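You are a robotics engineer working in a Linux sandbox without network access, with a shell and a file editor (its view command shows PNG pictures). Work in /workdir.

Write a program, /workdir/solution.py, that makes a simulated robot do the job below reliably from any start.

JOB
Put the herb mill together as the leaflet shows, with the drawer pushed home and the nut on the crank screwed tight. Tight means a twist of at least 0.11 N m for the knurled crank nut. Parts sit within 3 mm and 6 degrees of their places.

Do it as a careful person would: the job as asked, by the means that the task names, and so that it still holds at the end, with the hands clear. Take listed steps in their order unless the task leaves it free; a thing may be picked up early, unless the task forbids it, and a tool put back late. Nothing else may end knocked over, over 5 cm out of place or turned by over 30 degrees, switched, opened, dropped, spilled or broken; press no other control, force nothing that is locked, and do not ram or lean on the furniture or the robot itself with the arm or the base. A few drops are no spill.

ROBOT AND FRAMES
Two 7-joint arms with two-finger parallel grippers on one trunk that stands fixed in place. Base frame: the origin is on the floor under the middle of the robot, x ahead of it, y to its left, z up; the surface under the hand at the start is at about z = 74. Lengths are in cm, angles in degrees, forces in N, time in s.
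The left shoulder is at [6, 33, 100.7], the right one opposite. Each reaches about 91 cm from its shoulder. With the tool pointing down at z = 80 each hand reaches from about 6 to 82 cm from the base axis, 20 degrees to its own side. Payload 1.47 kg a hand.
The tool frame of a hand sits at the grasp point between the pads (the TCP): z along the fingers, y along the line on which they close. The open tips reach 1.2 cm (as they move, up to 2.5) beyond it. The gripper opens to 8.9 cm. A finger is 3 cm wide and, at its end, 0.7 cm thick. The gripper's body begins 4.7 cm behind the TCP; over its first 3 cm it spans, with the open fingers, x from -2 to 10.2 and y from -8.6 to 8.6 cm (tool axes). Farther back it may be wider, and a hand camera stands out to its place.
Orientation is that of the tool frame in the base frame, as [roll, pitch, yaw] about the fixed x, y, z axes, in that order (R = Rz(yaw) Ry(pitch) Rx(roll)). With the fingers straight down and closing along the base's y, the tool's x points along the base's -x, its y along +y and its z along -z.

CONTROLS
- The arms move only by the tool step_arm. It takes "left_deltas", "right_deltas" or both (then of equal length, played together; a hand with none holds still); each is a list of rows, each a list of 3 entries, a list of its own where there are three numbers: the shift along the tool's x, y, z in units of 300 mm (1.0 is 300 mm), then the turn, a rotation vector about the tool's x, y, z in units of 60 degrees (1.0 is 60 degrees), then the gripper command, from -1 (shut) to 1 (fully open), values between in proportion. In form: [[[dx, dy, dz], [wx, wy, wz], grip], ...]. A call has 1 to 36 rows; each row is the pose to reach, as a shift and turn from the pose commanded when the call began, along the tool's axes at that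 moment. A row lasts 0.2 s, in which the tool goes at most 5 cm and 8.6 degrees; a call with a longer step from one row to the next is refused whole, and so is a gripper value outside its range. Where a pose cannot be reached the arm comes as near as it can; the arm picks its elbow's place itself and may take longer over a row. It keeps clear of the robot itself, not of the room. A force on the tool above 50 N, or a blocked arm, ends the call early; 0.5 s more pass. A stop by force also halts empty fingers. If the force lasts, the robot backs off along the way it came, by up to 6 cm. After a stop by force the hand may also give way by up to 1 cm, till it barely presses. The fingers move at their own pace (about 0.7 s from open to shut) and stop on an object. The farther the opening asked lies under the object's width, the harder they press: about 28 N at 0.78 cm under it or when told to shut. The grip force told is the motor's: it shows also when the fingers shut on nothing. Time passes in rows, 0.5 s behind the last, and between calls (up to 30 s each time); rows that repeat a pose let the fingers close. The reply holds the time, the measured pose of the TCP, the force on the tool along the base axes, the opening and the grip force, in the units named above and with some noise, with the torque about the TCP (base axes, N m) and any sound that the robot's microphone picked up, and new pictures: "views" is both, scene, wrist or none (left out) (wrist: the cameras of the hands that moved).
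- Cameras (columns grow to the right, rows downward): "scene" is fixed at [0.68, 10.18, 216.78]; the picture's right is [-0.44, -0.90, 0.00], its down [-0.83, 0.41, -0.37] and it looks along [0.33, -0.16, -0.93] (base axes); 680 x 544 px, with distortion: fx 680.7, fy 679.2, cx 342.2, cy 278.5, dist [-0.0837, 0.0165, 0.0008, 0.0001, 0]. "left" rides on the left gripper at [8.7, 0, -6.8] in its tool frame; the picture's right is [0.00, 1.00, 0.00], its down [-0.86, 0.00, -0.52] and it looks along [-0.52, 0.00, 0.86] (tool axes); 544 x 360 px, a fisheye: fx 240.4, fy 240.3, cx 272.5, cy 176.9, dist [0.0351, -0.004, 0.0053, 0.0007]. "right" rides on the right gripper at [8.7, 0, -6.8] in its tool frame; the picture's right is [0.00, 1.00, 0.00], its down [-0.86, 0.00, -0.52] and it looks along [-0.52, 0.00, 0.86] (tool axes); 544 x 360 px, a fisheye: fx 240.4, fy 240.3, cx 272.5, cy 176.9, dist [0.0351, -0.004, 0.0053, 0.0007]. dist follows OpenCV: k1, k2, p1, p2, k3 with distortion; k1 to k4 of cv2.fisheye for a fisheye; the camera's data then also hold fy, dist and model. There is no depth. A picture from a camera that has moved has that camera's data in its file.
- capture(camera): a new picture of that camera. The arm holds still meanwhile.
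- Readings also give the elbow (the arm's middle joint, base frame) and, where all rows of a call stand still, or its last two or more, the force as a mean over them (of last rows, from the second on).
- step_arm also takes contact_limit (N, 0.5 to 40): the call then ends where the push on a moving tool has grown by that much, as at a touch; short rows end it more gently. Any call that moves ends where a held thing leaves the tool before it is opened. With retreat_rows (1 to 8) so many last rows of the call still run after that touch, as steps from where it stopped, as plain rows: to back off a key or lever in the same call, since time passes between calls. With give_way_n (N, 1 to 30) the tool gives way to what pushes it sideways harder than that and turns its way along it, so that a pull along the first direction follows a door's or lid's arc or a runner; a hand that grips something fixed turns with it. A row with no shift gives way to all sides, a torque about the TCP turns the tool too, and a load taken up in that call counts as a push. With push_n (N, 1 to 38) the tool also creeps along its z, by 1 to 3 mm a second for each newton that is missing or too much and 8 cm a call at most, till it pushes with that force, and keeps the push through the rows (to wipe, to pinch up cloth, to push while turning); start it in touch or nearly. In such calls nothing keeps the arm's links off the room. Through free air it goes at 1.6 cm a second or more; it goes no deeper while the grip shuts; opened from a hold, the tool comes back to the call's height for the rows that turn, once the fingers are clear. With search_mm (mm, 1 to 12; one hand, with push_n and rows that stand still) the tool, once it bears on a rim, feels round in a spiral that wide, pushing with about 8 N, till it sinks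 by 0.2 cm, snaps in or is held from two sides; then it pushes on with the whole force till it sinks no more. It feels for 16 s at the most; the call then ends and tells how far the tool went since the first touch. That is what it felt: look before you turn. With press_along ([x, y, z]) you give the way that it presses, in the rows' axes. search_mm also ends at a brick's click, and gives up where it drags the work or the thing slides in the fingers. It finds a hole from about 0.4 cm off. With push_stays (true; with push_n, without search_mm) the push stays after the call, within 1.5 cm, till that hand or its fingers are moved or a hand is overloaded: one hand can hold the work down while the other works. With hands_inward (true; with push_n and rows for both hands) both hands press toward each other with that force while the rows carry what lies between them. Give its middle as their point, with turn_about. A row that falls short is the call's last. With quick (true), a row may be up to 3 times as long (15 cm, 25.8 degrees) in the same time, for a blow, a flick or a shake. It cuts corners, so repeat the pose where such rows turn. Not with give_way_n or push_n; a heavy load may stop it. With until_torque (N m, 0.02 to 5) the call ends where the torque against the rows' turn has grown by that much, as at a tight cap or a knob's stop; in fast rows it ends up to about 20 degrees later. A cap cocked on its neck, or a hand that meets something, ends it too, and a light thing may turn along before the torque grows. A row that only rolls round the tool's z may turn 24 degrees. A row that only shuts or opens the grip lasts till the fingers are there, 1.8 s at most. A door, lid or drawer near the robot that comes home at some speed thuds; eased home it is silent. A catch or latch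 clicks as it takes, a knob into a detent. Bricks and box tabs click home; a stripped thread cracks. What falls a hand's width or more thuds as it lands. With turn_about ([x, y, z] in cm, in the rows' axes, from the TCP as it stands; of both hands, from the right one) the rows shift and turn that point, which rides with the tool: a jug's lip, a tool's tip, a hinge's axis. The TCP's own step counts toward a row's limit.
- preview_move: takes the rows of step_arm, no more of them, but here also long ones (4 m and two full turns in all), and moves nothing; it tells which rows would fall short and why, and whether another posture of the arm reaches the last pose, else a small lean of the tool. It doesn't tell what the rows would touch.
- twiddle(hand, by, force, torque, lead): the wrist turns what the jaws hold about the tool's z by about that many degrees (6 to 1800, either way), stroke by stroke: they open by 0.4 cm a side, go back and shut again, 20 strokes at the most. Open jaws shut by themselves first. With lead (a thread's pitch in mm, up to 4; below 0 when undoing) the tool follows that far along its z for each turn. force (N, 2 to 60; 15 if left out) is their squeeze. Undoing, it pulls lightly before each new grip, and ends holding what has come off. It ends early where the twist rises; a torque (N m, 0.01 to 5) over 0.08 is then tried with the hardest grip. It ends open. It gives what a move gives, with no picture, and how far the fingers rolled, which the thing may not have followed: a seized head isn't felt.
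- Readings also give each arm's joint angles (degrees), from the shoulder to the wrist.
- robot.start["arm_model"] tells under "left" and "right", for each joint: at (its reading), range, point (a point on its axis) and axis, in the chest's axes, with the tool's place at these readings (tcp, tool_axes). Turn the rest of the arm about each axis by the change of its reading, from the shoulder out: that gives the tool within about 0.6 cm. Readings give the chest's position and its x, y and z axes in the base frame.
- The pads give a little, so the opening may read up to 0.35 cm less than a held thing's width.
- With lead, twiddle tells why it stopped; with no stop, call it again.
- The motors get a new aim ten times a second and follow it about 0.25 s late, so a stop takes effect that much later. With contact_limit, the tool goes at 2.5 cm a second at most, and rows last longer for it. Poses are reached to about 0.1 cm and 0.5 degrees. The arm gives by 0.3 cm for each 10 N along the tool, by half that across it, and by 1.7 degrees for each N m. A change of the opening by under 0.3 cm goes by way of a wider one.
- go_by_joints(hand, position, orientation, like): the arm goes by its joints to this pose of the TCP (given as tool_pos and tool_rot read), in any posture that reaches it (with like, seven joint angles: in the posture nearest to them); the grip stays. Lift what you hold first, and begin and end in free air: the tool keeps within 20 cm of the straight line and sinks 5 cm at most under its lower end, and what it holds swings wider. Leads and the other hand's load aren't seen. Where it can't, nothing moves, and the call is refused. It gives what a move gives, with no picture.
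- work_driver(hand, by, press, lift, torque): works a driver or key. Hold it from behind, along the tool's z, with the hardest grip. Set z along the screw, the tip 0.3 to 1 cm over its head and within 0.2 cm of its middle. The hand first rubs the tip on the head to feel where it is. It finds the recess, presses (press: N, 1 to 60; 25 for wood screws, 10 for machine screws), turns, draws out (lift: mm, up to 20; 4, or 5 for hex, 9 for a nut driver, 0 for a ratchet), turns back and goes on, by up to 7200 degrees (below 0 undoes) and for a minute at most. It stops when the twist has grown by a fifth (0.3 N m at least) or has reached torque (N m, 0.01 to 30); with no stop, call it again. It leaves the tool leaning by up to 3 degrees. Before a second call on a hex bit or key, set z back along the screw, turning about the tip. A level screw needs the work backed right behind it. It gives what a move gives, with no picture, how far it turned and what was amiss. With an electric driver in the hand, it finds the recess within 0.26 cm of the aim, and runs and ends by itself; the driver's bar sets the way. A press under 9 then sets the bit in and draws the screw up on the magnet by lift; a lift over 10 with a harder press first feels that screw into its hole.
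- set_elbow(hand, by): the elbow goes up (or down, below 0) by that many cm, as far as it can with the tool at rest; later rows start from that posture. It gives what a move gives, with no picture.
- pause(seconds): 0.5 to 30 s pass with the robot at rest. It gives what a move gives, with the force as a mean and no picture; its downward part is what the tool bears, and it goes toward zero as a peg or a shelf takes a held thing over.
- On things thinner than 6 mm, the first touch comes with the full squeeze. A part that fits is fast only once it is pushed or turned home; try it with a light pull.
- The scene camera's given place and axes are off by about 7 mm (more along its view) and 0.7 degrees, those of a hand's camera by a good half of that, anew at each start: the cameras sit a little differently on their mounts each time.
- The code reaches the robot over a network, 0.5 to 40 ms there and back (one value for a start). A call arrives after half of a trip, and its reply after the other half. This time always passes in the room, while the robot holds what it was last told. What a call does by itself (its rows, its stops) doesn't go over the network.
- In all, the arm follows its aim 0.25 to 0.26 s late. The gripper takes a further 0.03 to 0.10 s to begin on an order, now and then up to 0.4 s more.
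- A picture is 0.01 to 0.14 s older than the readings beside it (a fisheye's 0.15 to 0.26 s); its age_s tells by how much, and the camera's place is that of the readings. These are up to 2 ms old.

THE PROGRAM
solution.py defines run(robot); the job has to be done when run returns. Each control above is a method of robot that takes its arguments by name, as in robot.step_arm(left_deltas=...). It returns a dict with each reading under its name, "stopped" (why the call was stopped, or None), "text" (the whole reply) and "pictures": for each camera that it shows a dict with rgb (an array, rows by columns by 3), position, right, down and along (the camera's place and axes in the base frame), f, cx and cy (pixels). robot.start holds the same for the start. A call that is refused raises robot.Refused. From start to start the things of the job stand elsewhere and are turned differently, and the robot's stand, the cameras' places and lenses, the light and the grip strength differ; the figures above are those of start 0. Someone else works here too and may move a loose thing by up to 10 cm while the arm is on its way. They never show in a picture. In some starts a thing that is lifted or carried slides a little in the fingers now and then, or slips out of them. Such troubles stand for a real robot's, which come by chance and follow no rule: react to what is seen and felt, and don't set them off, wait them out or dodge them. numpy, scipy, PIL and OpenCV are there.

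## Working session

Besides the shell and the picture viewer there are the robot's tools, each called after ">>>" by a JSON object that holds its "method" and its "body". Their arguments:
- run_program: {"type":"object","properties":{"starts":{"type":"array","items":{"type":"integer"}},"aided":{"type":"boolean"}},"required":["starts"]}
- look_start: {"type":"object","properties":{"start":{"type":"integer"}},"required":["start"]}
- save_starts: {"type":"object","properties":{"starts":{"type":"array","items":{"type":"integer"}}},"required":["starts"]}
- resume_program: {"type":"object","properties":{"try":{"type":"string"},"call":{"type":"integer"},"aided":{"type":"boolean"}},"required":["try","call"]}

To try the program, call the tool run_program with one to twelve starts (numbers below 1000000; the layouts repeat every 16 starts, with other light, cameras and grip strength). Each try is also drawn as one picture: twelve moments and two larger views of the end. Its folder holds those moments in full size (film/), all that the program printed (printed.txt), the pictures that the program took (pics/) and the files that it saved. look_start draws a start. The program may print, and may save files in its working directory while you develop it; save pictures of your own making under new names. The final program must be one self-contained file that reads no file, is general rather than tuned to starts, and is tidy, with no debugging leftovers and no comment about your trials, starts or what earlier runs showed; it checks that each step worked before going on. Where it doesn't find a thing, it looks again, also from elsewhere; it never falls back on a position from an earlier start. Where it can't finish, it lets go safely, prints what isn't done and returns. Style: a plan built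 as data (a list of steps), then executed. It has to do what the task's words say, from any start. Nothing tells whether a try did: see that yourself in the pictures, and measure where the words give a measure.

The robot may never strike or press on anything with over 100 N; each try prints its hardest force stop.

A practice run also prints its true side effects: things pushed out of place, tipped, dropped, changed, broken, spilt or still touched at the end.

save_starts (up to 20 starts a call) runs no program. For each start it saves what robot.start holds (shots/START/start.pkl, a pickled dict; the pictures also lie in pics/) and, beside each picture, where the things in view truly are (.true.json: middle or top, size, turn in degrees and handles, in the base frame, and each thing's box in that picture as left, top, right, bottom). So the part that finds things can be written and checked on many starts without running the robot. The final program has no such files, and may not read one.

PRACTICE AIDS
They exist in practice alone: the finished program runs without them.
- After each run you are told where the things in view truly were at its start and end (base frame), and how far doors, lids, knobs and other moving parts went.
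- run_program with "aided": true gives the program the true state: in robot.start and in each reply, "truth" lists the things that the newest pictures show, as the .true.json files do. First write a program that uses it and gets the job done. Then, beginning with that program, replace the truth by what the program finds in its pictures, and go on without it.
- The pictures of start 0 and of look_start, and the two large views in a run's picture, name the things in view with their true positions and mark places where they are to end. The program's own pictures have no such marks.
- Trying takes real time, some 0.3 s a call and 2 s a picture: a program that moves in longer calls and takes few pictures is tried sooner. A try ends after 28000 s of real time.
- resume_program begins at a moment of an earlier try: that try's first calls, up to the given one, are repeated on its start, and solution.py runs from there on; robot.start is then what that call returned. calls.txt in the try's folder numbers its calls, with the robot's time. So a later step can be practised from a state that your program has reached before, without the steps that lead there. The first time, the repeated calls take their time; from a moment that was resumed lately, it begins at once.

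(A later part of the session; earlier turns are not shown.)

```bash
cd /workdir && cat src/3_vision.py
```

```text
# --------------------------------------------------------------------------------------- vision

MOUNT = np.array([[0, -0.8558, -0.5173, 8.68], [1, 0, 0, 0], [0, -0.5173, 0.8558, -6.76], [0, 0, 0, 1]])
IMAGE_CIRCLE, LAST_ROW = 262, 322


class View:
    """A picture from a hand camera. mounts holds the cameras' poses on the tools, as calibrated."""

    def __init__(self, picture, hand, tool, width, mounts):
        self.lens, self.hand, self.tool, self.width, self.mounts = picture, hand, tool, width, mounts
        self.image = cv2.GaussianBlur(picture["rgb"].astype(np.float32), (0, 0), 0.6)
        rows, columns = np.indices(self.image.shape[:2])
        self.framed = (np.hypot(columns - picture["cx"], rows - picture["cy"]) < IMAGE_CIRCLE)
        self.framed &= (rows > 4) & (rows < LAST_ROW)
        self.framed[:, [0, -1]] = False
        self.fingers = [place(tool, block.corners()) for block in finger_blocks(width)]

    @property
    def eye(self):
        return self.tool @ self.mounts[self.hand]

    def project(self, points):
        x, y, z = np.moveaxis(place(inverse(self.eye), points), -1, 0)
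        radius = np.maximum(np.hypot(x, y), 1e-9)
        off_axis = np.minimum(np.arctan2(radius, z), 1.5)
        scale = off_axis * np.polyval([*self.lens["dist"][::-1], 1], off_axis ** 2) / radius
        return np.stack([self.lens["f"] * scale * x + self.lens["cx"],
                         self.lens["fy"] * scale * y + self.lens["cy"]], axis=-1)

    def covered_by(self, clouds):
        """The pixels taken up by convex things, each given as points."""
        mask = np.zeros(self.framed.shape, np.uint8)
        for points in clouds:
            hull = cv2.convexHull(self.project(points).round().astype(np.int32))
            cv2.fillConvexPoly(mask, hull, 1)
            cv2.polylines(mask, [hull], True, 1, 5)
        return mask > 0

    def shows(self, points):
        """Which points lie in the picture and are not behind the fingers."""
        height, width = self.framed.shape
        columns, rows = np.clip(self.project(points).round().astype(int), 0, [width - 1, height - 1]).T
        beside = np.abs(place(inverse(self.tool), points)[:, 1]) > self.width / 2 - 0.05
        return self.framed[rows, columns] & ~(beside & self.covered_by(self.fingers)[rows, columns])

    def colours(self, pixels):
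        pixels = pixels.astype(np.float32)
        return cv2.remap(self.image, pixels[..., 0], pixels[..., 1], cv2.INTER_CUBIC)

    def seek_edges(self, pixels, normals, reach):
        """Looks across each expected edge for a real one: how far off it is and how clear, 0 to 1."""
        steps = np.arange(-reach - 1, reach + 1.01, 0.5)
        line = pixels[:, None] + normals[:, None] * steps[:, None]
        along = normals[:, None, ::-1] * [1, -1]
        profile = sum(self.colours(line + k * along) for k in (-1, 0, 1)) / 3
        slope = norm(profile[:, 2:] - profile[:, :-2]) / (profile.mean(axis=(1, 2))[:, None] + 25)
        before, middle, after = slope[:, :-2], slope[:, 1:-1], slope[:, 2:]
        steps = steps[2:-2]
        merit = np.minimum(middle, 0.25) ** 0.7 * np.exp(-0.5 * (steps / (0.6 * reach)) ** 2)
        merit *= (middle > before) & (middle >= after)
        best = np.arange(len(pixels)), merit.argmax(axis=1)
        bend = np.minimum(before[best] - 2 * middle[best] + after[best], -1e-6)
        clarity = np.clip((middle[best] - 0.03) / 0.1, 0, 1) * (merit[best] > 0)
        return (steps[best[1]] + 0.25 * (before[best] - after[best]) / bend) * (clarity > 0), clarity

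    def match(self, shape, pose, reach, covers=()):
        """The shape's visible edge points, with how each one's picture moves across its edge."""
        eye = origin(self.eye)
        local, along = shape.edges(place(inverse(pose), eye))
        points, along = place(pose, local), along @ pose[:3, :3].T
        seen = self.shows(points)
        for other, at in [(shape, pose), *covers]:
            seen[seen] = ~other.hides(place(inverse(at), points[seen]), place(inverse(at), eye))
        points, along = points[seen], along[seen]
        pixels = self.project(points)
        moves = np.stack([self.project(points + 0.01 * axis) - pixels for axis in np.eye(3)], axis=1) / 0.01
        tangents = np.einsum("ni,nij->nj", along, moves)
        kept = norm(tangents) > 0.3 * self.lens["f"] / norm(points - eye)
        if not kept.any():
            return np.zeros((0, 3)), np.zeros((0, 3)), np.zeros(0), np.zeros(0)
        normals = tangents[kept, ::-1] * [-1, 1] / norm(tangents[kept])[:, None]
        gradients = np.einsum("nij,nj->ni", moves[kept], normals)
        return (points[kept], gradients, *self.seek_edges(pixels[kept], normals, reach))


def nudged(pose, change):
    return pose @ shift(*change[:3]) @ turn(*change[3:])


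def fit(views, shape, pose, slack, reaches=(5, 3, 2, 2), covers=(), pivot=None, mount_slack=None):
    """Moves a shape until its edges lie on those in the views.

    slack is the doubt about the pose: three shifts and three turns about the pivot. With mount_slack
    the cameras' mounts are corrected too. Returns the pose and the share of its edges that were found.
    """
    def effect(points, gradients, frame):
        turning = np.radians(np.cross(points - origin(frame), gradients))
        return np.c_[gradients @ frame[:3, :3], turning @ frame[:3, :3]]

    pivot = shift(*origin(pose)) if pivot is None else pivot
    offset, mounts = inverse(pivot) @ pose, views[0].mounts
    first_mounts = dict(mounts)
    doubts = np.r_[slack, mount_slack, mount_slack] if mount_slack else np.array(slack)
    stiffness, state, support = 0.3 / np.maximum(doubts, 1e-4) ** 2, np.zeros(len(doubts)), 0.0
    for reach in reaches:
        rows, gaps, clarities = [], [], []
        for view in views:
            points, gradients, gap, clarity = view.match(shape, pose, reach, covers)
            row = effect(points, gradients, nudged(pivot, state[:6]))
            if mount_slack:
                row = np.hstack([row] + [-effect(points, gradients, view.eye) * (view.hand == h) for h in HANDS])
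            rows.append(row), gaps.append(gap), clarities.append(clarity)
        rows, gaps, clarities = np.vstack(rows), np.concatenate(gaps), np.concatenate(clarities)
        if len(gaps) < 6:
            return pose, 0.0
        change = np.zeros(len(state))
        for _ in range(8):
            weights = clarities ** 2 / (1 + ((gaps - rows @ change) / (0.2 * reach)) ** 2)
            change = np.linalg.solve(rows.T @ (rows * weights[:, None]) + np.diag(stiffness),
                                     rows.T @ (weights * gaps) - stiffness * state)
        state += change
        pose = nudged(pivot, state[:6]) @ offset
        if mount_slack:
            mounts.update({h: nudged(first_mounts[h], c) for h, c in zip(HANDS, state[6:].reshape(2, 6))})
        support = np.mean(clarities * np.exp(-0.5 * ((gaps - rows @ change) / 0.8) ** 2))
    return pose, support


CELL, CORNER, GRID = 0.25, np.array([16.0, -72.0]), (352, 592)
CELLS = np.dstack([*(CORNER[:, None, None] + CELL * np.indices(GRID)), np.full(GRID, TABLE)])
LEVEL, DIRECTIONS, BORDER = 0.4, 8, 96


def cells_of(points):
    """Row and column in the maps of the table."""
    cells = np.round((np.asarray(points)[..., :2] - CORNER) / CELL).astype(int)
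    return tuple(np.moveaxis(np.clip(cells, 0, np.array(GRID) - 1), -1, 0))


def disc(radius):
    size = 2 * int(round(radius / CELL)) + 1
    return cv2.getStructuringElement(cv2.MORPH_ELLIPSE, (size, size))


class Overview:
    """Several views laid over each other on level planes, in which things are sought by their edges."""

    def __init__(self, views, solid=()):
        self.views, self.levels, self.directed = views, {}, {}
        self.masks = [np.float32(view.framed & ~view.covered_by([*view.fingers, *solid])) for view in views]

    def flattened(self, z):
        """Each view's colours on the plane at a height, with a weight for how well it sees there."""
        rows, columns = np.indices((GRID[0] // 8, GRID[1] // 8)) * 8 + 3.5
        points = np.stack([CORNER[0] + CELL * rows, CORNER[1] + CELL * columns, np.full_like(rows, z)], axis=-1)
        for view, mask in zip(self.views, self.masks):
            sight = origin(view.eye) - points
            coarse = np.dstack([view.project(points), (sight[..., 2] / norm(sight)) ** 3]).astype(np.float32)
            x, y, weight = cv2.split(cv2.resize(coarse, GRID[::-1]))
            yield (cv2.remap(view.image, x, y, cv2.INTER_LINEAR, borderMode=cv2.BORDER_REPLICATE),
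                   weight * cv2.remap(mask, x, y, cv2.INTER_NEAREST))

    def edge_map(self, level, direction):
        """How clearly an edge runs in one direction on one level; edges across it count against it."""
        if level not in self.levels:
            total, weights = 0, 0.3
            for colours, weight in self.flattened(TABLE + level * LEVEL):
                light = np.log(colours + 25)
                dx, dy = (cv2.Sobel(light, cv2.CV_32F, *order, scale=1 / 8) for order in ((0, 1), (1, 0)))
                xx, xy, yy = (cv2.transform(a * b, np.ones((1, 3))) for a, b in ((dx, dx), (dx, dy), (dy, dy)))
                total = total + np.array([yy - xx, -2 * xy]) * weight / (xx + yy + 0.08 ** 2)
                weights = weights + weight
            self.levels[level] = total / weights
        if (level, direction) not in self.directed:
            cosine, sine, _ = towards(360 * direction / DIRECTIONS).tolist()
            self.directed[level, direction] = np.pad(cosine * self.levels[level][0] + sine * self.levels[level][1], BORDER)
        return self.directed[level, direction]

    def outline_terms(self, shape, pose):
        """The maps and offsets that score a shape's level edges, as seen from above."""
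        eye = place(inverse(pose), origin(pose) + 200 * UP)
        points, along = shape.edges(eye)
        kept = (np.abs(along @ pose[2, :3]) < 0.4) & ~shape.hides(points, eye)
        points, along = place(pose, points[kept]), along[kept] @ pose[:3, :3].T
        every = len(points) // 120 + 1
        return [(self.edge_map(round((point[2] - TABLE) / LEVEL), round(heading(way) * DIRECTIONS / 180) % DIRECTIONS),
                 point[:2]) for point, way in zip(points[::every], along[::every])]

    def search(self, poses, terms, allowed, count):
        """Slides each pose over the table and returns the best few places as (score, pose)."""
        best, which = np.full(GRID, -1, np.float32), np.zeros(GRID, int)
        for index, pose in enumerate(poses):
            score, summands = np.zeros(GRID, np.float32), terms(pose)
            for chart, offset in summands:
                row, column = BORDER + np.round(offset / CELL).astype(int)
                score += chart[row:row + GRID[0], column:column + GRID[1]]
            score /= len(summands)
            which[score > best] = index
            np.maximum(best, score, out=best)
        best[~allowed] = -1
        peaks = np.argwhere((best == cv2.dilate(best, np.ones((13, 13)))) & (best > 0.05))
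        peaks = sorted(map(tuple, peaks), key=lambda cell: -best[cell])[:count]
        return [(best[cell], shift(*CORNER + CELL * np.array(cell)) @ poses[which[cell]]) for cell in peaks]

    def search_shape(self, shape, poses, allowed, count):
        return self.search(poses, lambda pose: self.outline_terms(shape, pose), allowed, count)

    def foreign(self):
        """How much each spot differs in hue from the table top, from 0 to 1."""
        colours, weights = map(np.array, zip(*self.flattened(TABLE)))
        hues = (colours[..., 0] - colours[..., 2]) / (colours.sum(axis=-1) + 10)
        for hand in {view.hand for view in self.views}:
            own = [view.hand == hand for view in self.views]
            hues[own] /= np.percentile(hues[own][weights[own] > 0.4], 75)
        differences = np.clip(3 * np.abs(hues - 1) - 1.2, 0, 1)
        return ((weights * differences).sum(axis=0) + 0.02) / (weights.sum(axis=0) + 0.02)
```

```bash
cd /workdir && cat src/4_arms.py src/5_scene.py
```

```text
# ----------------------------------------------------------------------------------------- arms

SHOULDER = {"left": np.array([6.0, 33.0, 100.7]), "right": np.array([6.0, -33.0, 100.7])}
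UPPER_ARM, FOREARM, FOREARM_CRANK, HAND_LENGTH, WRIST_OFFSET = 29.8, 35.1, 12.8, 24.7, 7.6
LEAST_STRETCH, MOST_STRETCH, LEAST_BEND, MOST_TWIST, MOST_CROSSING = 22, 62.8, 12, 125, 20
REST = {hand: shift(33, 42 * SIDE[hand], 104) @ pointing() for hand in HANDS}
REST_JOINTS = [-18, -37, 0, 137, 0, 80, -18]
SHORT = "the arm does not reach that far"


def bearing(hand, point):
    return heading(point - SHOULDER[hand])


def nearest_hand(point):
    return min(HANDS, key=lambda hand: norm(point - SHOULDER[hand]))


def twist(hand, tool):
    """How far the camera is turned from the direction in which the arm stretches."""
    return wrap(yaw_and_lean(tool)[0] - bearing(hand, origin(tool)))


def wrist_of(hand, tool):
    """The line from the shoulder to the wrist."""
    arm = origin(tool) - HAND_LENGTH * tool[:3, 2] - SHOULDER[hand]
    across = arm - (arm @ tool[:3, 2]) * tool[:3, 2]
    return arm - WRIST_OFFSET * across / norm(across)


def reachable(hand, tool, spare=0.0):
    """Whether the arm gets there with its elbow up and its wrist well bent, so that it keeps its posture."""
    wrist = wrist_of(hand, tool)
    stretch = norm(wrist)
    if not LEAST_STRETCH < stretch < MOST_STRETCH - spare or SIDE[hand] * tool[1, 3] < -MOST_CROSSING:
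        return False
    inner = np.arccos((stretch ** 2 + FOREARM ** 2 - UPPER_ARM ** 2) / (2 * stretch * FOREARM))
    slope = np.arcsin(wrist[2] / stretch) - inner - np.radians(FOREARM_CRANK)
    below = np.sin(slope) * towards(heading(wrist)) - np.cos(slope) * UP
    return angle_between(tool[:3, 2], below) < 90 - LEAST_BEND and abs(twist(hand, tool)) < MOST_TWIST


def between(start, goal, step, swing):
    """The poses along the shortest way from start to goal."""
    line, rotation = origin(goal) - origin(start), turn_of(inverse(start) @ goal)
    count = int(np.ceil(max(norm(line) / step, norm(rotation) / swing, 1)))
    return [shift(*t * line) @ start @ turn(*t * rotation) for t in np.arange(1, count + 1) / count]


class Arms:
    """Moves the two hands by absolute poses and keeps their latest readings."""

    def __init__(self, robot):
        self.robot = robot
        self.reading = robot.start
        self.aim = {hand: self.pose(hand) for hand in HANDS}
        self.grip = {hand: FULL_OPENING for hand in HANDS}

    def pose(self, hand):
        roll, pitch, yaw = self.reading[f"{hand}_tool_rot"]
        return shift(*self.reading[f"{hand}_tool_pos"]) @ turn(z=yaw) @ turn(y=pitch) @ turn(x=roll)

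    def width(self, hand):
        return self.reading[f"{hand}_grip_width"]

    def sweep(self, hand, goal):
        """The poses from here to a goal, with the wrist turning the way round that its range allows."""
        start, wrist = self.aim[hand], SIDE[hand] * self.reading[f"{hand}_joint angles"][6]
        yaw = wrist + wrap(twist(hand, start) - wrist) + bearing(hand, origin(start))
        roll = twist(hand, goal) + bearing(hand, origin(goal)) - yaw
        lean = yaw_and_lean(start)[1]
        line, tipping = origin(goal) - origin(start), yaw_and_lean(goal)[1] - lean
        count = int(np.ceil(max(norm(line) / 3, np.hypot(norm(tipping), abs(roll) + norm(tipping) / 3) / 8, 1)))
        return [shift(*origin(start) + t * line) @ pointing(yaw + t * roll, lean + t * tipping)
                for t in np.linspace(0, 1, count + 1)]

    def play(self, paths, **options):
        """Runs one list of poses for each hand given. Returns why it ended early, or None."""
        count = max(len(path) for path in paths.values())
        for first in range(0, count, 36):
            rows = {}
            for hand, path in paths.items():
                poses = [path[min(i, len(path) - 1)] for i in range(first, min(first + 36, count))]
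                grip = float(np.clip(2 * self.grip[hand] / FULL_OPENING - 1, -1, 1))
                steps = [inverse(self.aim[hand]) @ pose for pose in poses]
                rows[f"{hand}_deltas"] = [[(origin(step) / 30).tolist(), (turn_of(step) / 60).tolist(), grip]
                                          for step in steps]
            self.reading = self.robot.step_arm(**rows, **options)
            ends = {hand: path[min(first + 36, len(path)) - 1] for hand, path in paths.items()}
            errors = [inverse(end) @ self.pose(hand) for hand, end in ends.items()]
            short = "out of reach" in self.reading["text"] and any(
                norm(origin(error)) > 0.5 or norm(turn_of(error)) > 2 for error in errors)
            stopped = self.reading["stopped"] or (SHORT if short else None)
            yielded = "push_n" in options or "give_way_n" in options
            self.aim.update({hand: self.pose(hand) for hand in paths} if stopped or yielded else ends)
            if stopped:
                return stopped
        return None

    def move(self, hand, goal, step=3.0, swing=8.0, hold=0, **options):
        return self.play({hand: between(self.aim[hand], goal, step, swing) + hold * [goal]}, **options)

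    def nudge(self, hand, by, **options):
        return self.move(hand, shift(*by) @ self.aim[hand], **options)

    def set_grip(self, hand, width):
        self.grip[hand] = width
        self.play({hand: [self.aim[hand]]})

    def home_in(self, hand, goal, lever=(0, 0, 0), loose=np.zeros(3)):
        """Repeats small moves until a point that rides with the tool is in place, except along loose."""
        for _ in range(4):
            self.move(hand, goal, step=1.5)
            error = place(self.pose(hand), lever) - place(goal, lever)
            error -= loose * (error @ loose)
            if norm(error) < 0.05:
                break
            self.aim[hand] = shift(*error * 0.6) @ self.aim[hand]

    def twiddle(self, hand, **options):
        self.reading = self.robot.twiddle(hand=hand, **options)
        self.aim[hand], self.grip[hand] = self.pose(hand), self.width(hand)
        return self.reading["stopped"]

    def straighten(self, hand):
        """Brings the elbow of a resting arm back up if it has wandered to the side."""
        joints = self.reading[f"{hand}_joint angles"]
        if max(abs(joints[2]), abs(joints[4])) > 30:
            self.reading = self.robot.go_by_joints(hand=hand, position=origin(REST[hand]).tolist(),
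                                                   orientation=[180, 0, 0], like=REST_JOINTS)
            self.aim[hand] = self.pose(hand)


# ---------------------------------------------------------------------------------------- scene

FLAT, FREE = (0.5, 0.5, 0, 0, 0, 5), (0.5, 0.5, 0.4, 6, 6, 5)
SEARCH_ORDER = (SPINDLE, DRAWER, HOPPER, COVER, CRANK, RING, NUT)
LABEL = np.array([[[x, -5.47, z] for x in xs for z in (7.6, 7.95, 8.3)]
                  for xs in ((-3.1, -2, -1, 1, 2, 3.1), (-4.9, -4.6, -4.3, 4.3, 4.6, 4.9))])


def is_flat(pose):
    return tilt_of(pose) < 0.1


def stamp(heights, points):
    np.maximum.at(heights, cells_of(points), points[:, 2])


def area_of(points, margin=0.0):
    """The cells of the table under the convex hull of some points."""
    area = np.zeros(GRID, np.uint8)
    cv2.fillConvexPoly(area, cv2.convexHull(np.stack(cells_of(points)[::-1], axis=-1).astype(np.int32)), 1)
    return cv2.dilate(area, disc(margin)) > 0


def label_evidence(views, body):
    """Above zero if the brass label that marks the front is on the -y face, below if that face is plain."""
    points, evidence = place(body, LABEL), 0.0
    for view in views:
        sight = origin(view.eye) - points.mean(axis=(0, 1))
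        weight = 30 * (-(sight @ body[:3, 1]) / norm(sight) - 0.2) / norm(sight)
        if weight > 0 and view.shows(points.reshape(-1, 3)).all():
            colours = view.colours(view.project(points)).mean(axis=1)
            label, beside = colours @ [1, 1, -2] / (colours.sum(axis=1) + 30)
            evidence += weight * (label - beside - 0.06)
    return evidence


class Scene:
    """What has been seen of the table and the things on it."""

    def __init__(self):
        self.poses = {}
        self.seated = {}
        self.boards = []
        self.stand = None
        self.complete = False
        self.ground = np.full(GRID, TABLE, np.float32)
        self.table = np.ones(GRID, bool)
        self.bare = np.zeros(GRID, bool)

    def pose(self, name):
        """Loose things are kept in the base frame, seated parts in the body's."""
        return self.poses[BODY] @ self.seated[name] if name in self.seated else self.poses[name]

    def seat(self, name, pose):
        self.poses.pop(name, None)
        self.seated[name] = inverse(self.poses[BODY]) @ pose

    def forget(self, name):
        self.poses.pop(name, None)
        self.seated.pop(name, None)

    def loose(self):
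        return [name for name in self.poses if name != BODY]

    def mill(self):
        return [BODY, *self.seated]

    def movable(self):
        """Everything but a spindle that waits in its stand: there is no other place to put that."""
        return [name for name in self.poses if name != SPINDLE] + list(self.seated)

    def things(self, without=()):
        things = [(SHAPES[name], self.pose(name)) for name in [*self.poses, *self.seated] if name not in without]
        return things if self.stand is None else things + [(STAND, self.stand)]

    def heights(self, margin, without=()):
        """The top of everything on the table, widened by a margin."""
        heights = self.ground.copy()
        for shape, pose in self.things(without):
            stamp(heights, place(pose, shape.skin(0.2)))
        return cv2.dilate(heights, disc(margin))

    def ceiling(self):
        """What a travelling hand stays above. Parts not yet found may be anywhere."""
        return np.maximum(self.heights(2.0), np.float32(TABLE + (0 if self.complete else TALLEST_PART)))

    def map_table(self, views):
        """Finds the table top, the wall beside it, the leaflet and the two boards."""
        overview = Overview(views, [place(pose, shape.points) for shape, pose in self.things(self.loose())])
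        foreign = overview.foreign()
        wood = cv2.morphologyEx(np.uint8(foreign < 0.3), cv2.MORPH_OPEN, disc(1))
        _, patches, sizes, _ = cv2.connectedComponentsWithStats(wood)
        if len(sizes) < 2:
            raise Setback("the table top is not in view")
        self.bare = patches == 1 + sizes[1:, cv2.CC_STAT_AREA].argmax()
        self.table = area_of(CELLS[self.bare])
        self.ground = np.full(GRID, TABLE, np.float32)
        self.map_wall()
        self.map_leaflet(overview, foreign)
        self.map_boards(overview)

    def map_boards(self, overview):
        found = overview.search_shape(BOARD, [standing(0, 0, yaw) for yaw in range(0, 180, 3)], self.table, 2)
        self.boards = [fit(overview.views, BOARD, pose, FLAT, (4, 3, 2))[0] for score, pose in found if score > 0.5]
        for board in self.boards:
            outside = (np.abs(place(inverse(board), CELLS)) - BOARD.high)[..., :2].max(axis=-1)
            self.ground[outside < 0.1] = TABLE + BOARD_RIM
            self.ground[outside < -0.6] = TABLE + BOARD_FLOOR

    def map_wall(self):
        rows = np.flatnonzero((np.abs(CELLS[:, 0, 0] - 60) < 16) & self.table.any(axis=1))
        edge = np.polyfit(CELLS[rows, 0, 0], [CELLS[row, self.table[row], 1].max() for row in rows], 1)
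        self.ground[CELLS[..., 1] > np.maximum(np.polyval(edge, CELLS[..., 0]), 56)] = TABLE + 40

    def map_leaflet(self, overview, foreign):
        """The leaflet stands behind the work and leans back. Its foot has wood in front and at both ends."""
        chart = np.pad(2 * foreign - 1, BORDER)
        sheet = [(x, y, 0) for x in (0.5, 1.5, 3) for y in range(-20, 21, 2)]
        around = [(-x, y, 0) for x, y, _ in sheet] + [(x, y, 0) for x in (-1, 0, 1) for y in (-23, -22, 22, 23)]
        opposite = -chart

        def terms(pose):
            return [(chart, p[:2]) for p in place(pose, sheet)] + [(opposite, p[:2]) for p in place(pose, around)]

        allowed = self.table & (CELLS[..., 0] > 70)
        for score, foot in overview.search([standing(0, 0, yaw) for yaw in range(-20, 21, 2)], terms, allowed, 1):
            if score > 0.5:
                x, y, _ = np.moveaxis(place(inverse(foot), CELLS), -1, 0)
                under = (np.abs(y) < 22) & (x > -0.5)
                self.ground[under] = TABLE + np.minimum(2 * x[under] + 2, 27)

    def search_body(self, views):
        """Where the body roughly stands. Its turn is known up to quarter turns, unless it was seen before."""
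        starts = [standing(0, 0, yaw) for yaw in range(0, 90, 5)]
        for score, body in Overview(views).search_shape(SHAPES[BODY], starts, self.table, 1):
            if score > 0.24:
                before = yaw_of(self.poses.get(BODY, body))
                return body @ turn(z=90 * round(wrap(before - yaw_of(body)) / 90))
        return None

    def best_turn(self, name, views, pose, covers):
        """Turns a nearly round thing about its axis till its small features match."""
        detail, turns = DETAILS[name]
        trials = [fit(views, detail, pose @ turn(z=by), (0, 0, 0, 0, 0, 3), (2,),
                      [*covers, (SHAPES[name], pose @ turn(z=by))], pose) for by in turns]
        return max(trials, key=lambda trial: trial[1])[0]

    def measure(self, name, views, pose, slack, reaches=(5, 3, 2, 2), pivot=None, held=()):
        """Fits one thing to the views, minding what stands in front of it. Returns its pose and support."""
        covers = [(shape, at) for shape, at in [*self.things([name]), *held] if norm(origin(at) - origin(pose)) < 25]
        pivot = shift(*place(pose, SHAPES[name].middle)) if pivot is None else pivot
        return fit(views, SHAPES[name], pose, slack, reaches, covers, pivot)

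    def in_plain_sight(self, name, view):
        """Whether a thing is near, seen from well above and not behind another."""
        points, eye = place(self.pose(name), SHAPES[name].points[::5]), origin(view.eye)
        sight = eye - points.mean(axis=0)
        seen = view.shows(points)
        for shape, at in self.things([name]):
            seen &= ~shape.hides(place(inverse(at), points), place(inverse(at), eye))
        return seen.mean() > 0.7 and norm(sight) < 40 and sight[2] > 0.65 * norm(sight)

    def lay_flat(self, name, pose):
        """The pose in which a part stands on whatever is under it."""
        ground = self.ground[cells_of(place(pose, SHAPES[name].middle))] - TABLE
        floor = STAND_FLOOR if name == SPINDLE else BOARD_FLOOR if ground > 0.4 else 0
        return standing(*origin(pose)[:2], yaw_of(pose), TABLE + floor)

    def clashes(self, name, pose):
        skin = place(pose, SHAPES[name].skin(0.4))
        return any(shape.holds(place(inverse(at), skin), 0.1).mean() > 0.03
                   for shape, at in self.things([name]) if shape is not STAND or name != SPINDLE)

    def find_part(self, name, overview, hints):
        """The best match for a part anywhere on the table, as (support, pose)."""
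        shape = SHAPES[name]
        yaws = range(0, 360, 8) if name in (DRAWER, CRANK) else (0,)
        floors = (STAND_FLOOR,) if name == SPINDLE else (0, BOARD_FLOOR)
        starts = [standing(0, 0, yaw, TABLE + floor) for yaw in yaws for floor in floors]
        found = overview.search_shape(shape, starts, self.table & (self.ground < TABLE + 2), 10)
        matches = [(0.0, None)]
        for pose in hints + [pose for _, pose in found if not self.clashes(name, pose)][:4]:
            middle = place(pose, [shape.middle])
            views = [view for view in overview.views if view.shows(middle)[0]]
            views = sorted(views, key=lambda view: norm(origin(view.eye) - middle[0]))[:4]
            if views:
                pose, support = self.measure(name, views, pose, FREE, (4, 3, 2, 2))
                flat, flat_support = self.measure(name, views, self.lay_flat(name, pose), FLAT, (2, 2))
                level = tilt_of(pose) < 2.5 and abs(pose[2, 3] - flat[2, 3]) < 0.45
                matches.append((max(support, flat_support), flat if level or flat_support > support - 0.05 else pose))
        return max(matches, key=lambda match: match[0])

    def square_with_board(self):
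        """The spindle's square is too small to make out. In its stand it is taken to be square with the board."""
        x, y, z = origin(self.poses[SPINDLE])
        board = min(self.boards, key=lambda pose: norm(origin(pose) - (x, y, z)), default=np.eye(4))
        self.stand = self.poses[SPINDLE] = standing(x, y, yaw_of(board), z)

    def find_parts(self, views, least_support):
        """Finds all parts that are not on the mill anew. Returns the names of those not found."""
        earlier = {name: self.poses.pop(name) for name in self.loose()}
        overview = Overview(views, [place(pose, shape.points) for shape, pose in self.things() if shape is not STAND])
        sought = [name for name in SEARCH_ORDER if name not in self.seated]
        for name in sought:
            support, pose = self.find_part(name, overview, [earlier[name]] if name in earlier else [])
            if support > least_support:
                self.poses[name] = pose
                if name == SPINDLE and is_flat(pose):
                    self.square_with_board()
        return [name for name in sought if name not in self.poses]
```

```bash
cd /workdir && cat src/6_planning.py
```

```text
# ------------------------------------------------------------------------------------- planning

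HOVER, TRAVEL_GAP = 5.0, 2.0
MARGIN_COSTS = {1.5: 0, 0.75: 8, 0.3: 25}
DRAWER_RELEASE = 3.9
BLOCKER_BEARINGS = (105, 95, 115, 85, 125, 75, 135)


def lift_needed(heights, tool, cloud):
    """How far a cloud of points that rides with the tool dips into the things below it."""
    points = place(tool, cloud)
    return float(np.max(heights[cells_of(points)] - points[:, 2]))


def plan_route(heights, hand, line, cloud, keep_low):
    """Rows that follow a line of poses but pass over everything, straight or in a bow round what is tall."""
    start, goal = line[0], line[-1]
    across = np.cross(origin(goal) - origin(start), UP)
    apart = np.abs(np.subtract.outer(range(len(line)), range(len(line))))
    routes = []
    for bow in (0, 0.2, -0.2, 0.4, -0.4):
        poses = [shift(*bow * np.sin(np.pi * i / (len(line) - 1)) * across) @ pose for i, pose in enumerate(line)]
        levels = np.array([pose[2, 3] for pose in poses])
        floors = np.full(len(poses), min(levels)) if keep_low else levels
        needs = np.maximum(levels + [lift_needed(heights, pose, cloud) + TRAVEL_GAP for pose in poses], floors)
        needs[[0, -1]] = np.maximum(needs[[0, -1]], levels[[0, -1]])
        needs = np.max(needs - 2.5 * np.maximum(apart - 1, 0), axis=1)
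        poses = [shift(z=need - level) @ pose for pose, need, level in zip(poses, needs, levels)]
        beyond = sum(norm(wrist_of(hand, pose)) > MOST_STRETCH or not reachable(hand, pose) for pose in poses)
        routes.append((10 * abs(bow) + np.mean(needs) + np.max(needs) + 3 * beyond, poses))
    poses = min(routes, key=lambda route: route[0])[1]
    stops = [start, poses[0], *poses, poses[-1], goal, goal]
    return [row for a, b in zip(stops, stops[1:]) for row in between(a, b, 4.6, 8.3)]


def aimed(target, distance, orientation):
    """The tool pose in an orientation from which the camera faces a target."""
    eye = orientation @ MOUNT
    return shift(*target - distance * eye[:3, 2] - origin(eye)) @ orientation


def plan_viewpoint(scene, hand, target, distance, subject=(), turned=0, lean=30):
    """The free pose nearest to the wish from which nothing but the subject stands before the target."""
    heights, screens = scene.ceiling(), scene.heights(0.5, subject)
    ahead = bearing(hand, target)
    options = product((0, 2, 4, 7, 10, 14), range(-120, 121, 30), range(0, 70, 5))
    for further, by, tipped in sorted(options, key=lambda o: 4 * o[0] + abs(o[1]) / 3 + abs(o[2] - lean)):
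        tool = aimed(target, distance + further, pointing(ahead + turned + by, leaning(tipped, ahead)))
        sight = target + np.linspace(0.12, 1, 60)[:, None] * (origin(tool @ MOUNT) - target)
        if (reachable(hand, tool) and lift_needed(screens, np.eye(4), sight) < 0
                and lift_needed(heights, tool, hand_cloud(FULL_OPENING)) < -TRAVEL_GAP):
            return tool
    raise Setback(f"the {hand} hand finds no place to look from")


@dataclass
class Grasp:
    """A part in a hand: tool is the tool's pose in the part's frame, goal the pose the part is taken to."""
    name: str
    hand: str
    grip: Grip
    tool: np.ndarray
    goal: np.ndarray = None

    def cloud(self):
        return place(inverse(self.tool), SHAPES[self.name].skin(0.4))


@lru_cache(maxsize=None)
def grasps_of(name, fitting):
    """Each way to hold a part, as (cost, grip, the tool's pose in the part's frame)."""
    part, grasps = PARTS[name], []
    leans = [lean for lean in (0, 8, 16, 24, 32, 45, 60) if lean <= (part.lean if fitting else 32)]
    for rank, grip in enumerate(part.grips[:1] if fitting else part.grips):
        heights = grip.heights[:1] if fitting else grip.heights
        for height, yaw, lean in product(heights, grip.yaws, sorted({*leans, *np.negative(leans)})):
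            tool = shift(*grip.spot, height) @ turn(z=yaw) @ turn(y=lean) @ turn(x=180) @ shift(z=-tip(grip.width))
            hand = place(tool, np.vstack([hand_cloud(grip.opening), hand_cloud(grip.width + 0.4)]))
            if not SHAPES[name].holds(hand[hand[:, 2] < SHAPES[name].high[2] + 0.1], 0.05).any():
                grasps.append((12 * rank + abs(lean) + 15 * (height - heights[0]), grip, tool))
    return grasps


def approach_of(name, goal, fitting):
    """The poses that a part passes on its last stretch to a goal."""
    if not fitting:
        return [goal, shift(z=HOVER) @ goal]
    part = PARTS[name]
    entry = goal @ shift(*-(part.lead_in + 1.5) * np.array(part.way))
    return [goal @ shift(y=-DRAWER_RELEASE) if name == DRAWER else goal, entry, shift(z=1.5) @ entry]


def can_deliver(hand, grip, tool, poses, heights, spare=0.0):
    return (all(reachable(hand, pose @ tool, spare) for pose in poses)
            and all(lift_needed(heights, pose @ tool, hand_cloud(grip.opening)) < -0.05 for pose in poses))


def plan_grasp(scene, name, goals, fitting):
    """The best grasp that is free both at the part and at one of the goals listed for its hand."""
    pose = scene.pose(name)
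    on_mill = norm((origin(pose) - origin(scene.pose(BODY)))[:2]) < 1
    around = {margin: scene.heights(margin, [name, *scene.mill()] if on_mill else [name]) for margin in MARGIN_COSTS}
    at_goal = scene.heights(0.75, [name, *scene.mill()] if fitting else [name])
    options = []
    for hand, (cost, grip, tool) in product(goals, grasps_of(name, fitting)):
        at = pose @ tool
        if at[2, 2] < -0.5 and reachable(hand, at) and reachable(hand, shift(z=HOVER) @ at):
            cost += abs(twist(hand, at)) / 25 + norm(wrist_of(hand, at)) / 4
            options += [(cost + extra, margin, Grasp(name, hand, grip, tool)) for margin, extra in MARGIN_COSTS.items()]
    for _, margin, grasp in sorted(options, key=lambda option: option[0]):
        hand, grip, at = grasp.hand, grasp.grip, pose @ grasp.tool
        widths = grip.opening, (grip.opening + grip.width) / 2, grip.width
        if all(lift_needed(around[margin], at, hand_cloud(width)) < -0.05 for width in widths):
            for cost, goal in sorted(goals[hand], key=lambda g: g[0] + abs(twist(hand, g[1] @ grasp.tool)) / 25):
                if can_deliver(hand, grip, grasp.tool, approach_of(name, goal, fitting), at_goal):
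                    grasp.goal = goal
                    return grasp
    return None


def seats_of(name, body):
    return [body @ shift(*PARTS[name].seat) @ turn(z=yaw) for yaw in PARTS[name].yaws]


def hands_for(name):
    """The right hand screws the nut, since the left one has to block the crank."""
    return ("right",) if name == NUT else HANDS


def fitters(name, body, heights, spare=0.0):
    """The hands that can fit a part with the body in a pose."""
    upright = [(grip, tool) for cost, grip, tool in grasps_of(name, True) if cost == 0]
    seat = seats_of(name, body)[0]
    return [hand for hand in hands_for(name)
            if any(can_deliver(hand, *grasp, approach_of(name, seat, True), heights, spare) for grasp in upright)]


def elbow_room(free):
    """How far each cell is from the nearest one that is not free."""
    return cv2.distanceTransform(np.uint8(free), cv2.DIST_L2, 5) * CELL


def plan_spots(scene, name, site, keep_out):
    """Bare places from which a part can be taken and fitted, for each hand that might bring it there."""
    shape, heights = SHAPES[name], scene.heights(0.75, [name])
    takers = fitters(name, site, scene.heights(0.75, scene.movable()))

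    def handy(pose):
        return any(can_deliver(hand, grip, tool, approach_of(name, pose, False), heights, spare=1)
                   and any(reachable(hand, seat @ tool) for seat in seats_of(name, site))
                   for hand, (_, grip, tool) in product(takers, grasps_of(name, True)))

    room = elbow_room(scene.bare & (heights < TABLE + 0.1) & ~keep_out) - norm((shape.points - shape.middle)[:, :2]).max()
    ranges = {hand: norm((CELLS - SHOULDER[hand])[..., :2]) for hand in HANDS}
    fair = (room > 1.8) & (elbow_room(heights < TABLE + 7) > 12)
    fair &= np.any([np.abs(ranges[hand] - 48) < 14 for hand in takers], axis=0)
    distances = norm((CELLS - place(scene.pose(name), shape.middle))[..., :2])
    spots = {hand: [] for hand in HANDS}
    for hand in HANDS:
        costs = distances / 4 + 2 * np.maximum(5 - room, 0) + np.abs(ranges[hand] - 52) / 4
        costs[~fair | (np.abs(ranges[hand] - 50) > 16) | (SIDE[hand] * CELLS[..., 1] < 4 - MOST_CROSSING)] = np.inf
        for _ in range(4):
            cell = np.unravel_index(costs.argmin(), GRID)
            if np.isfinite(costs[cell]):
                poses = [standing(*CELLS[cell][:2], yaw) @ shift(*-shape.middle[:2]) for yaw in range(0, 360, 30)]
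                spots[hand] += [(costs[cell], pose) for pose in poses if handy(pose)]
                costs[norm(CELLS - CELLS[cell]) < 7] = np.inf
    return spots


def work_area(body, site):
    """The cells that the body crosses on its way to the site, and those the drawer needs in front of it."""
    base = Box(6.6, 6.6, 0).corners()
    runway = Box(5, (-19, -6), 0).corners()
    return area_of(np.vstack([place(body, base), place(site, base)]), 2) | area_of(place(site, runway), 2)


def in_the_way(scene, area, spared=()):
    return [name for name in scene.loose()
            if name not in spared and area[cells_of(place(scene.pose(name), SHAPES[name].points))].any()]


PUSH_OPENING = 6.0


def plan_push(body, site, heights):
    """Open fingers hook behind a side or a corner of the body's top and draw it. Returns (hand, start, end)."""
    line = origin(site) - origin(body)
    yaw = heading(-line) + wrap(yaw_of(body) - heading(-line), 45)
    edge = 7.7 - PUSH_OPENING / 2 if abs(wrap(yaw - yaw_of(body), 90)) > 20 else 5.45
    start = shift(*origin(body) + (edge + 0.7) * towards(yaw) + 9 * UP) @ pointing(yaw, leaning(24, yaw)) @ shift(x=1.47)
    end = shift(*line * (1 + 1.3 / norm(line))) @ start
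    poses = [shift(z=HOVER) @ start, start, end, shift(z=HOVER) @ end]
    for hand in sorted(HANDS, key=lambda hand: norm(wrist_of(hand, start))):
        if (all(reachable(hand, pose) for pose in poses)
                and all(lift_needed(heights, pose, hand_cloud(PUSH_OPENING)) < 0 for pose in between(start, end, 3, 8) + [start])):
            return hand, start, end
    return None


def plan_site(scene):
    """Where to build the mill: a place near the body at which both hands can work. Returns (site, push)."""
    body = scene.pose(BODY)
    fixed = scene.heights(0.75, scene.movable())
    spindle = [SPINDLE] if is_flat(scene.pose(SPINDLE)) else []

    def workable(site, spare):
        tops = {hand: shift(*origin(site) + 26 * UP) @ pointing(bearing(hand, origin(site))) for hand in HANDS}
        return all(reachable(hand, top, spare) for hand, top in tops.items()) and fitters(DRAWER, site, fixed, spare)

    if workable(body, 0):
        return body, None
    options = []
    for x, y in product(range(42, 63, 2), range(-14, 15, 2)):
        site = standing(x, y, yaw_of(body))
        distance, takers = norm(origin(site) - origin(body)), workable(site, 2.0)
        if distance > 1.5 and takers:
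            base = Box(6.6, 6.6, 0).corners()
            track = area_of(np.vstack([place(body, base), place(site, base)]), 0.5) & ~area_of(place(body, base), 0.75)
            push = plan_push(body, site, fixed)
            if push and (scene.ground[track] == TABLE).all() and scene.table[track].all():
                crowd = len(in_the_way(scene, work_area(body, site), spindle))
                handover = nearest_hand(origin(scene.pose(DRAWER))) not in takers
                options.append((distance + 6 * (crowd + handover), site, push))
    if not options:
        raise Setback("there is no place to build the mill that both hands reach")
    return min(options, key=lambda option: option[0])[1:]
```

```bash
cd /workdir && sed -n 1,330p src/7_job.py
```

```text
# ------------------------------------------------------------------------------------------ job

STATIONS = ((48, 42, 37), (68, 42, 34), (68, 15, 34), (48, 15, 37))
MORE_STATIONS = ((42, 28, 40), (58, 50, 34), (58, 28, 32), (78, 28, 32), (58, 13, 32))
WIGGLES = [np.zeros(3)] + [radius * towards(angle) for radius, step in ((0.13, 90), (0.27, 60)) for angle in range(0, 360, step)]
NOWHERE = np.zeros(GRID, bool)
PITCH, THREAD_START, TIGHT = 0.125, 0.82, 0.15
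STROKE, CRANK_END = 170, 3.5


class Job:
    """The skills that the plan is made of. Each raises Setback when its own check fails."""

    def __init__(self, robot):
        self.robot, self.arms, self.scene = robot, Arms(robot), Scene()
        self.mounts = {hand: MOUNT for hand in HANDS}
        self.calibrated = False
        self.held = None

    # moving

    def travel(self, goals, opening=None):
        """Takes hands to poses, over whatever is in between."""
        heights, paths = self.scene.ceiling(), {}
        for hand, goal in goals.items():
            carrying = self.held is not None and self.held.hand == hand
            clouds = [hand_cloud(round(self.arms.width(hand), 1))]
            if carrying:
                clouds.append(self.held.cloud())
            elif opening is not None:
                self.arms.grip[hand] = opening
                clouds.append(hand_cloud(opening))
            paths[hand] = plan_route(heights, hand, self.arms.sweep(hand, goal), np.vstack(clouds), carrying)
        stopped = self.arms.play(paths)
        self.check_hold()
        if stopped:
            raise Setback(f"a move ended early: {stopped}")

    def park(self, hand):
        if norm(origin(self.arms.aim[hand]) - origin(REST[hand])) > 1:
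            self.travel({hand: REST[hand]})
            self.arms.straighten(hand)

    def bring(self, hand, goal, opening=None):
        """One hand goes to work while the other keeps out of its way."""
        self.park(OTHER[hand])
        self.travel({hand: goal}, opening)

    def check_hold(self):
        if self.held and self.arms.width(self.held.hand) < 0.6 * self.held.grip.width:
            name, self.held = self.held.name, None
            raise Setback(f"the {name} slipped out of the fingers")

    def release(self, rise=HOVER):
        hand, grip = self.held.hand, self.held.grip
        self.held = None
        self.arms.set_grip(hand, min(grip.opening, grip.width + 1.6))
        self.arms.nudge(hand, rise * UP, step=2, hold=1)

    # looking

    def shoot(self, hand):
        picture = self.robot.capture(camera=hand)["pictures"][hand]
        return View(picture, hand, self.arms.pose(hand), self.arms.width(hand), self.mounts)

    def look(self, hand, target, distance, subject, **wish):
        self.bring(hand, plan_viewpoint(self.scene, hand, target, distance, subject, **wish), FULL_OPENING)
        return self.shoot(hand)

    def tour(self, stations):
        """Both cameras look straight down on the table from a few places, mirrored left and right."""
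        views, heights = [], self.scene.ceiling()
        for x, y, height in stations:
            goals = {hand: aimed(np.array([x, y * SIDE[hand], TABLE]), height, pointing(0, leaning(31, 0))) for hand in HANDS}
            rises = {hand: lift_needed(heights, goal, hand_cloud(FULL_OPENING)) + TRAVEL_GAP for hand, goal in goals.items()}
            goals = {hand: shift(z=max(rises[hand], 0)) @ goal for hand, goal in goals.items() if rises[hand] < 10}
            if goals:
                self.travel(goals, FULL_OPENING)
            views += [self.shoot(hand) for hand in goals]
        return views

    def survey(self):
        """Finds the body and all loose parts anew; what is missed is sought from other places."""
        scene, views = self.scene, []
        scene.complete = False
        for stations, least_support in ((STATIONS, 0.55), (MORE_STATIONS, 0.45)):
            for hand in HANDS:
                self.park(hand)
            views += self.tour(stations)
            scene.map_table(views)
            body = scene.search_body(views)
            missing = [BODY]
            if body is not None:
                moved = inverse(scene.poses.get(BODY, body)) @ body
                if not self.calibrated or norm(origin(moved)) > 0.7 or norm(turn_of(moved)) > 6:
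                    self.study_body(body, views)
                    scene.map_table(views)
                missing = scene.find_parts(views, least_support)
            if not missing:
                scene.complete = True
                return
        raise Setback(f"not found: {', '.join(missing)}")

    def study_body(self, body, earlier=()):
        """Measures the body from all round. The first time, this also calibrates both cameras."""
        scene, views = self.scene, list(earlier)
        scene.poses[BODY] = body
        for hand in HANDS:
            for turned, lean in ((85, 10), (0, 45), (-85, 10)):
                views.append(self.look(hand, origin(body) + 6 * UP, 22, scene.mill(), turned=turned, lean=lean))
        if self.calibrated:
            body, support = scene.measure(BODY, views, body, (1, 1, 0, 0, 0, 5), (20, 12, 8, 5, 3, 2, 2))
        else:
            self.mounts.update({hand: MOUNT for hand in HANDS})
            for chosen, reaches in ((earlier, (8, 5, 3)), (views, (8, 5, 3, 2, 2))):
                body, support = fit(chosen, SHAPES[BODY], body, (1, 1, 0, 0, 0, 5), reaches, mount_slack=6 * [0.4])
        if support < 0.45:
            raise Setback("the body does not match what the cameras see")
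        scene.poses[BODY] = body
        if not self.calibrated:
            self.find_mouth(views)
            self.calibrated = True

    def find_mouth(self, views):
        """The notches of the collar give the body's x axis, and the label on its front tells which way."""
        body = self.scene.best_turn(BODY, views, self.scene.pose(BODY), [])
        body = self.scene.pose(BODY) @ turn(z=90 * round(wrap(yaw_of(body) - yaw_of(self.scene.pose(BODY))) / 90))
        target = min((place(body, (0, y, 8)) for y in (16, -16)), key=lambda point: point[0])
        views = [*views, self.look(nearest_hand(target), target, 20, [BODY])]
        faces = [body, body @ turn(z=180)]
        evidence = [label_evidence(views, face) for face in faces]
        if abs(evidence[0] - evidence[1]) < 0.01:
            raise Setback("the front of the body cannot be made out")
        self.scene.poses[BODY] = faces[int(np.argmax(evidence))]

    def update(self, name, views, reaches=(5, 3, 2, 2)):
        """Measures a loose part again. Returns whether it is still about where it was."""
        before = self.scene.pose(name)
        pose, support = self.scene.measure(name, views, before, FLAT if is_flat(before) else FREE, reaches)
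        if support < 0.45:
            return False
        if name == RING:
            pose = self.scene.best_turn(RING, views, pose, self.scene.things([RING]))
        self.scene.poses[name] = pose if name != SPINDLE else shift(*origin(pose) - origin(before)) @ before
        return True

    def glance(self, name):
        """Looks at a part and its neighbours, and surveys the table if one of them has been moved."""
        scene = self.scene
        middle = place(scene.pose(name), SHAPES[name].middle)
        view = self.look(nearest_hand(middle), middle, 25, [name])
        others = [other for other in scene.poses if other != name and scene.in_plain_sight(other, view)]
        if not self.update(name, [view], (8, 5, 3, 2)) or any(
                scene.measure(other, [view], scene.pose(other), FREE, (3, 2))[1] < 0.33 for other in others):
            self.survey()

    def check_seat(self, name, view, seat, tolerance=0.3):
        """Measures a part on the mill and checks that it is down in its seat."""
        scene, way = self.scene, np.array(PARTS[name].way)
        slack = (*np.where(way, 0.5, 0.12), 2, 8 if name == CRANK else 2, 4)
        pose, support = scene.measure(name, [view], seat, slack, pivot=seat)
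        gap = -origin(inverse(seat) @ pose) @ way
        if support < 0.35 or gap > tolerance:
            scene.forget(name)
            scene.poses[name] = pose
            raise Setback(f"the {name} is not in its seat")
        scene.seat(name, pose)
        if SPINDLE in scene.seated:
            upright = scene.pose(SPINDLE)
            pose, support = scene.measure(SPINDLE, [view], upright, (0.02, 0.02, 0.02, 1.5, 1.5, 0), pivot=upright)
            if support > 0.3:
                scene.seat(SPINDLE, pose)

    # taking and putting

    def pick(self, name, goals, fitting):
        """Takes a part for one of the goals. Returns False if no grasp suits."""
        scene, arms = self.scene, self.arms
        for _ in range(3):
            grasp = plan_grasp(scene, name, goals, fitting)
            if grasp is None:
                return False
            hand, before = grasp.hand, scene.pose(name)
            self.bring(hand, shift(z=HOVER) @ before @ grasp.tool, grasp.grip.opening)
            if not self.update(name, [self.shoot(hand)], (8, 5, 3, 2, 2)):
                raise Setback(f"the {name} is no longer where it was")
            change = inverse(before) @ scene.pose(name)
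            if norm(origin(change)) < 0.4 and norm(turn_of(change)) < 8:
                break
        else:
            raise Setback(f"the {name} cannot be pinned down")
        tool = scene.pose(name) @ grasp.tool
        arms.move(hand, shift(z=HOVER - 1) @ tool)
        if arms.move(hand, tool, step=0.5, contact_limit=5) and norm(origin(arms.pose(hand)) - origin(tool)) > 0.3:
            arms.nudge(hand, HOVER * UP)
            raise Setback(f"the fingers met something on their way to the {name}")
        arms.home_in(hand, tool, (0, 0, tip(grasp.grip.width)))
        arms.set_grip(hand, 0)
        self.held = grasp
        if abs(arms.width(hand) - grasp.grip.width) > 0.35:
            self.release()
            raise Setback(f"the fingers missed the {name}")
        scene.forget(name)
        return True

    def check_in_hand(self):
        """Measures how the held part sits in the fingers, since it may have slid."""
        grasp = self.held
        view = self.shoot(grasp.hand)
        pose, pads = view.tool @ inverse(grasp.tool), view.tool @ shift(z=tip(grasp.grip.width) - 0.5)
        trials = [self.scene.measure(grasp.name, [view], shift(z=-sag) @ pose, (0.3, 0.03, 0.4, 0.5, 5, 0.5),
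                                     (7, 4, 3, 2, 2), pads) for sag in (0, 0.5)]
        seen, support = max(trials, key=lambda trial: trial[1])
        if support < 0.4:
            raise Setback(f"the {grasp.name} has shifted in the fingers")
        grasp.tool = inverse(seen) @ view.tool
        return view

    def insert(self, seat, lead_in, way, twists=(), tolerance=0.3):
        """Feels the held part into a seat, trying a little to each side when it lands on a rim."""
        arms, hand, tool, name = self.arms, self.held.hand, self.held.tool, self.held.name
        lever, axis, gap = place(inverse(tool), PARTS[name].nose), seat[:3, :3] @ way, lead_in
        tries = [(wiggle, 0) for wiggle in WIGGLES]
        tries[5:5] = [(WIGGLES[0], by) for by in twists]
        for (a, b, _), by in tries:
            goal = seat @ shift(*a * np.array([1, 0, 0]) + b * np.cross(way, [1, 0, 0])) @ turn(z=by) @ tool
            arms.home_in(hand, shift(*-gap * axis) @ goal, lever, axis)
            arms.move(hand, shift(*0.6 * axis) @ goal, step=0.25, contact_limit=3)
            self.check_hold()
            left = (origin(goal) - origin(arms.pose(hand))) @ axis
            if left < tolerance:
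                return
            gap = min(left + 0.35, lead_in)
            arms.nudge(hand, -0.4 * axis)
        arms.nudge(hand, -(lead_in + 1 - gap) * axis, step=0.5)
        raise Setback(f"the {name} does not go in")

    def put_down(self):
        """Sets the held part down at its goal on the table, or the spindle back in its stand."""
        grasp, arms = self.held, self.arms
        self.bring(grasp.hand, shift(z=4 if grasp.name == SPINDLE else 2.2) @ grasp.goal @ grasp.tool)
        if grasp.name == SPINDLE:
            self.check_in_hand()
            self.insert(grasp.goal, 2.5, np.array([0, 0, -1]), tolerance=1)
        else:
            arms.move(grasp.hand, shift(z=-1) @ grasp.goal @ grasp.tool, step=0.3, contact_limit=3)
        self.scene.poses[grasp.name] = grasp.goal
        self.release()

    def spots(self, name, site, keep_out):
        if name == SPINDLE:
            return {hand: [(0, self.scene.stand @ turn(z=yaw)) for yaw in ROUND] for hand in HANDS}
        return plan_spots(self.scene, name, site, keep_out)

    def set_aside(self, name, site, keep_out):
        """Moves a part to a bare spot, where it stands level and is easy to take."""
        if not self.pick(name, self.spots(name, site, keep_out), fitting=False):
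            raise Setback(f"no hand can take the {name}")
        self.put_down()

    def runway(self):
        body = self.scene.pose(BODY)
        return NOWHERE if DRAWER in self.scene.seated else work_area(body, body)

    def fetch(self, name, seats):
        """Takes a part so that it can be fitted, setting it down once in between if need be."""
        scene = self.scene
        for _ in range(3):
            self.glance(name)
            goals = {hand: [(0, seat) for seat in seats()] for hand in hands_for(name)}
            if (is_flat(scene.pose(name)) or name == SPINDLE) and self.pick(name, goals, fitting=True):
                return
            self.set_aside(name, scene.pose(BODY), self.runway())
        raise Setback(f"the {name} cannot be taken the right way")

    def present(self):
        """Holds the part in front of its seat and measures it and the mill together. Returns the seat."""
        grasp, scene = self.held, self.scene
        self.bring(grasp.hand, approach_of(grasp.name, grasp.goal, True)[1] @ grasp.tool)
        planned, before = grasp.tool, scene.pose(BODY)
        view = self.check_in_hand()
        slide = inverse(planned) @ grasp.tool
        if norm(turn_of(slide)) > 7 or norm(origin(slide)) > 1:
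            raise Setback(f"the {grasp.name} has slid in the fingers")
        if view.shows(place(before, SHAPES[BODY].points)).mean() < 0.25:
            return grasp.goal
        held = [(SHAPES[grasp.name], view.tool @ inverse(grasp.tool))]
        body, support = scene.measure(BODY, [view], before, (0.2, 0.2, 0, 0, 0, 0.3), (4, 3, 2, 2), held=held)
        if support < 0.35:
            raise Setback("the body is no longer where it was")
        scene.poses[BODY] = body
        return body @ inverse(before) @ grasp.goal

    def over_spindle(self, seat):
        """A seat moved sideways to where the top of the spindle has been seen."""
        top = place(self.scene.pose(SPINDLE), (0, 0, 12.5))
        return shift(*(top - origin(seat))[:2]) @ seat

    # the steps of the plan

    def make_room(self):
        """Brings the body to where both hands reach it and clears the table in front of its mouth."""
        scene = self.scene
        for _ in range(12):
            body = scene.pose(BODY)
            site, push = plan_site(scene)
            area = work_area(body, site)
            crowd = in_the_way(scene, area, [SPINDLE] if push else [SPINDLE, DRAWER])
            if crowd:
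                self.glance(crowd[0])
                self.set_aside(crowd[0], site, area | (norm(CELLS - origin(site)) < 19))
            elif push:
                self.draw_body(site, *push)
            else:
                return
        raise Setback("the body is not yet within reach")

    def draw_body(self, site, hand, start, end):
        arms = self.arms
        self.bring(hand, shift(z=HOVER) @ start, PUSH_OPENING)
        if arms.move(hand, start, step=0.5, contact_limit=4):
            arms.nudge(hand, HOVER * UP)
            raise Setback("the fingers did not get behind the body")
        stopped = arms.move(hand, end, step=0.6)
        back = origin(start) - origin(end)
        for goal in 2 * [shift(*2.2 * back / norm(back)) @ arms.aim[hand]]:
            arms.move(hand, goal, step=1)
        arms.nudge(hand, HOVER * UP)
```

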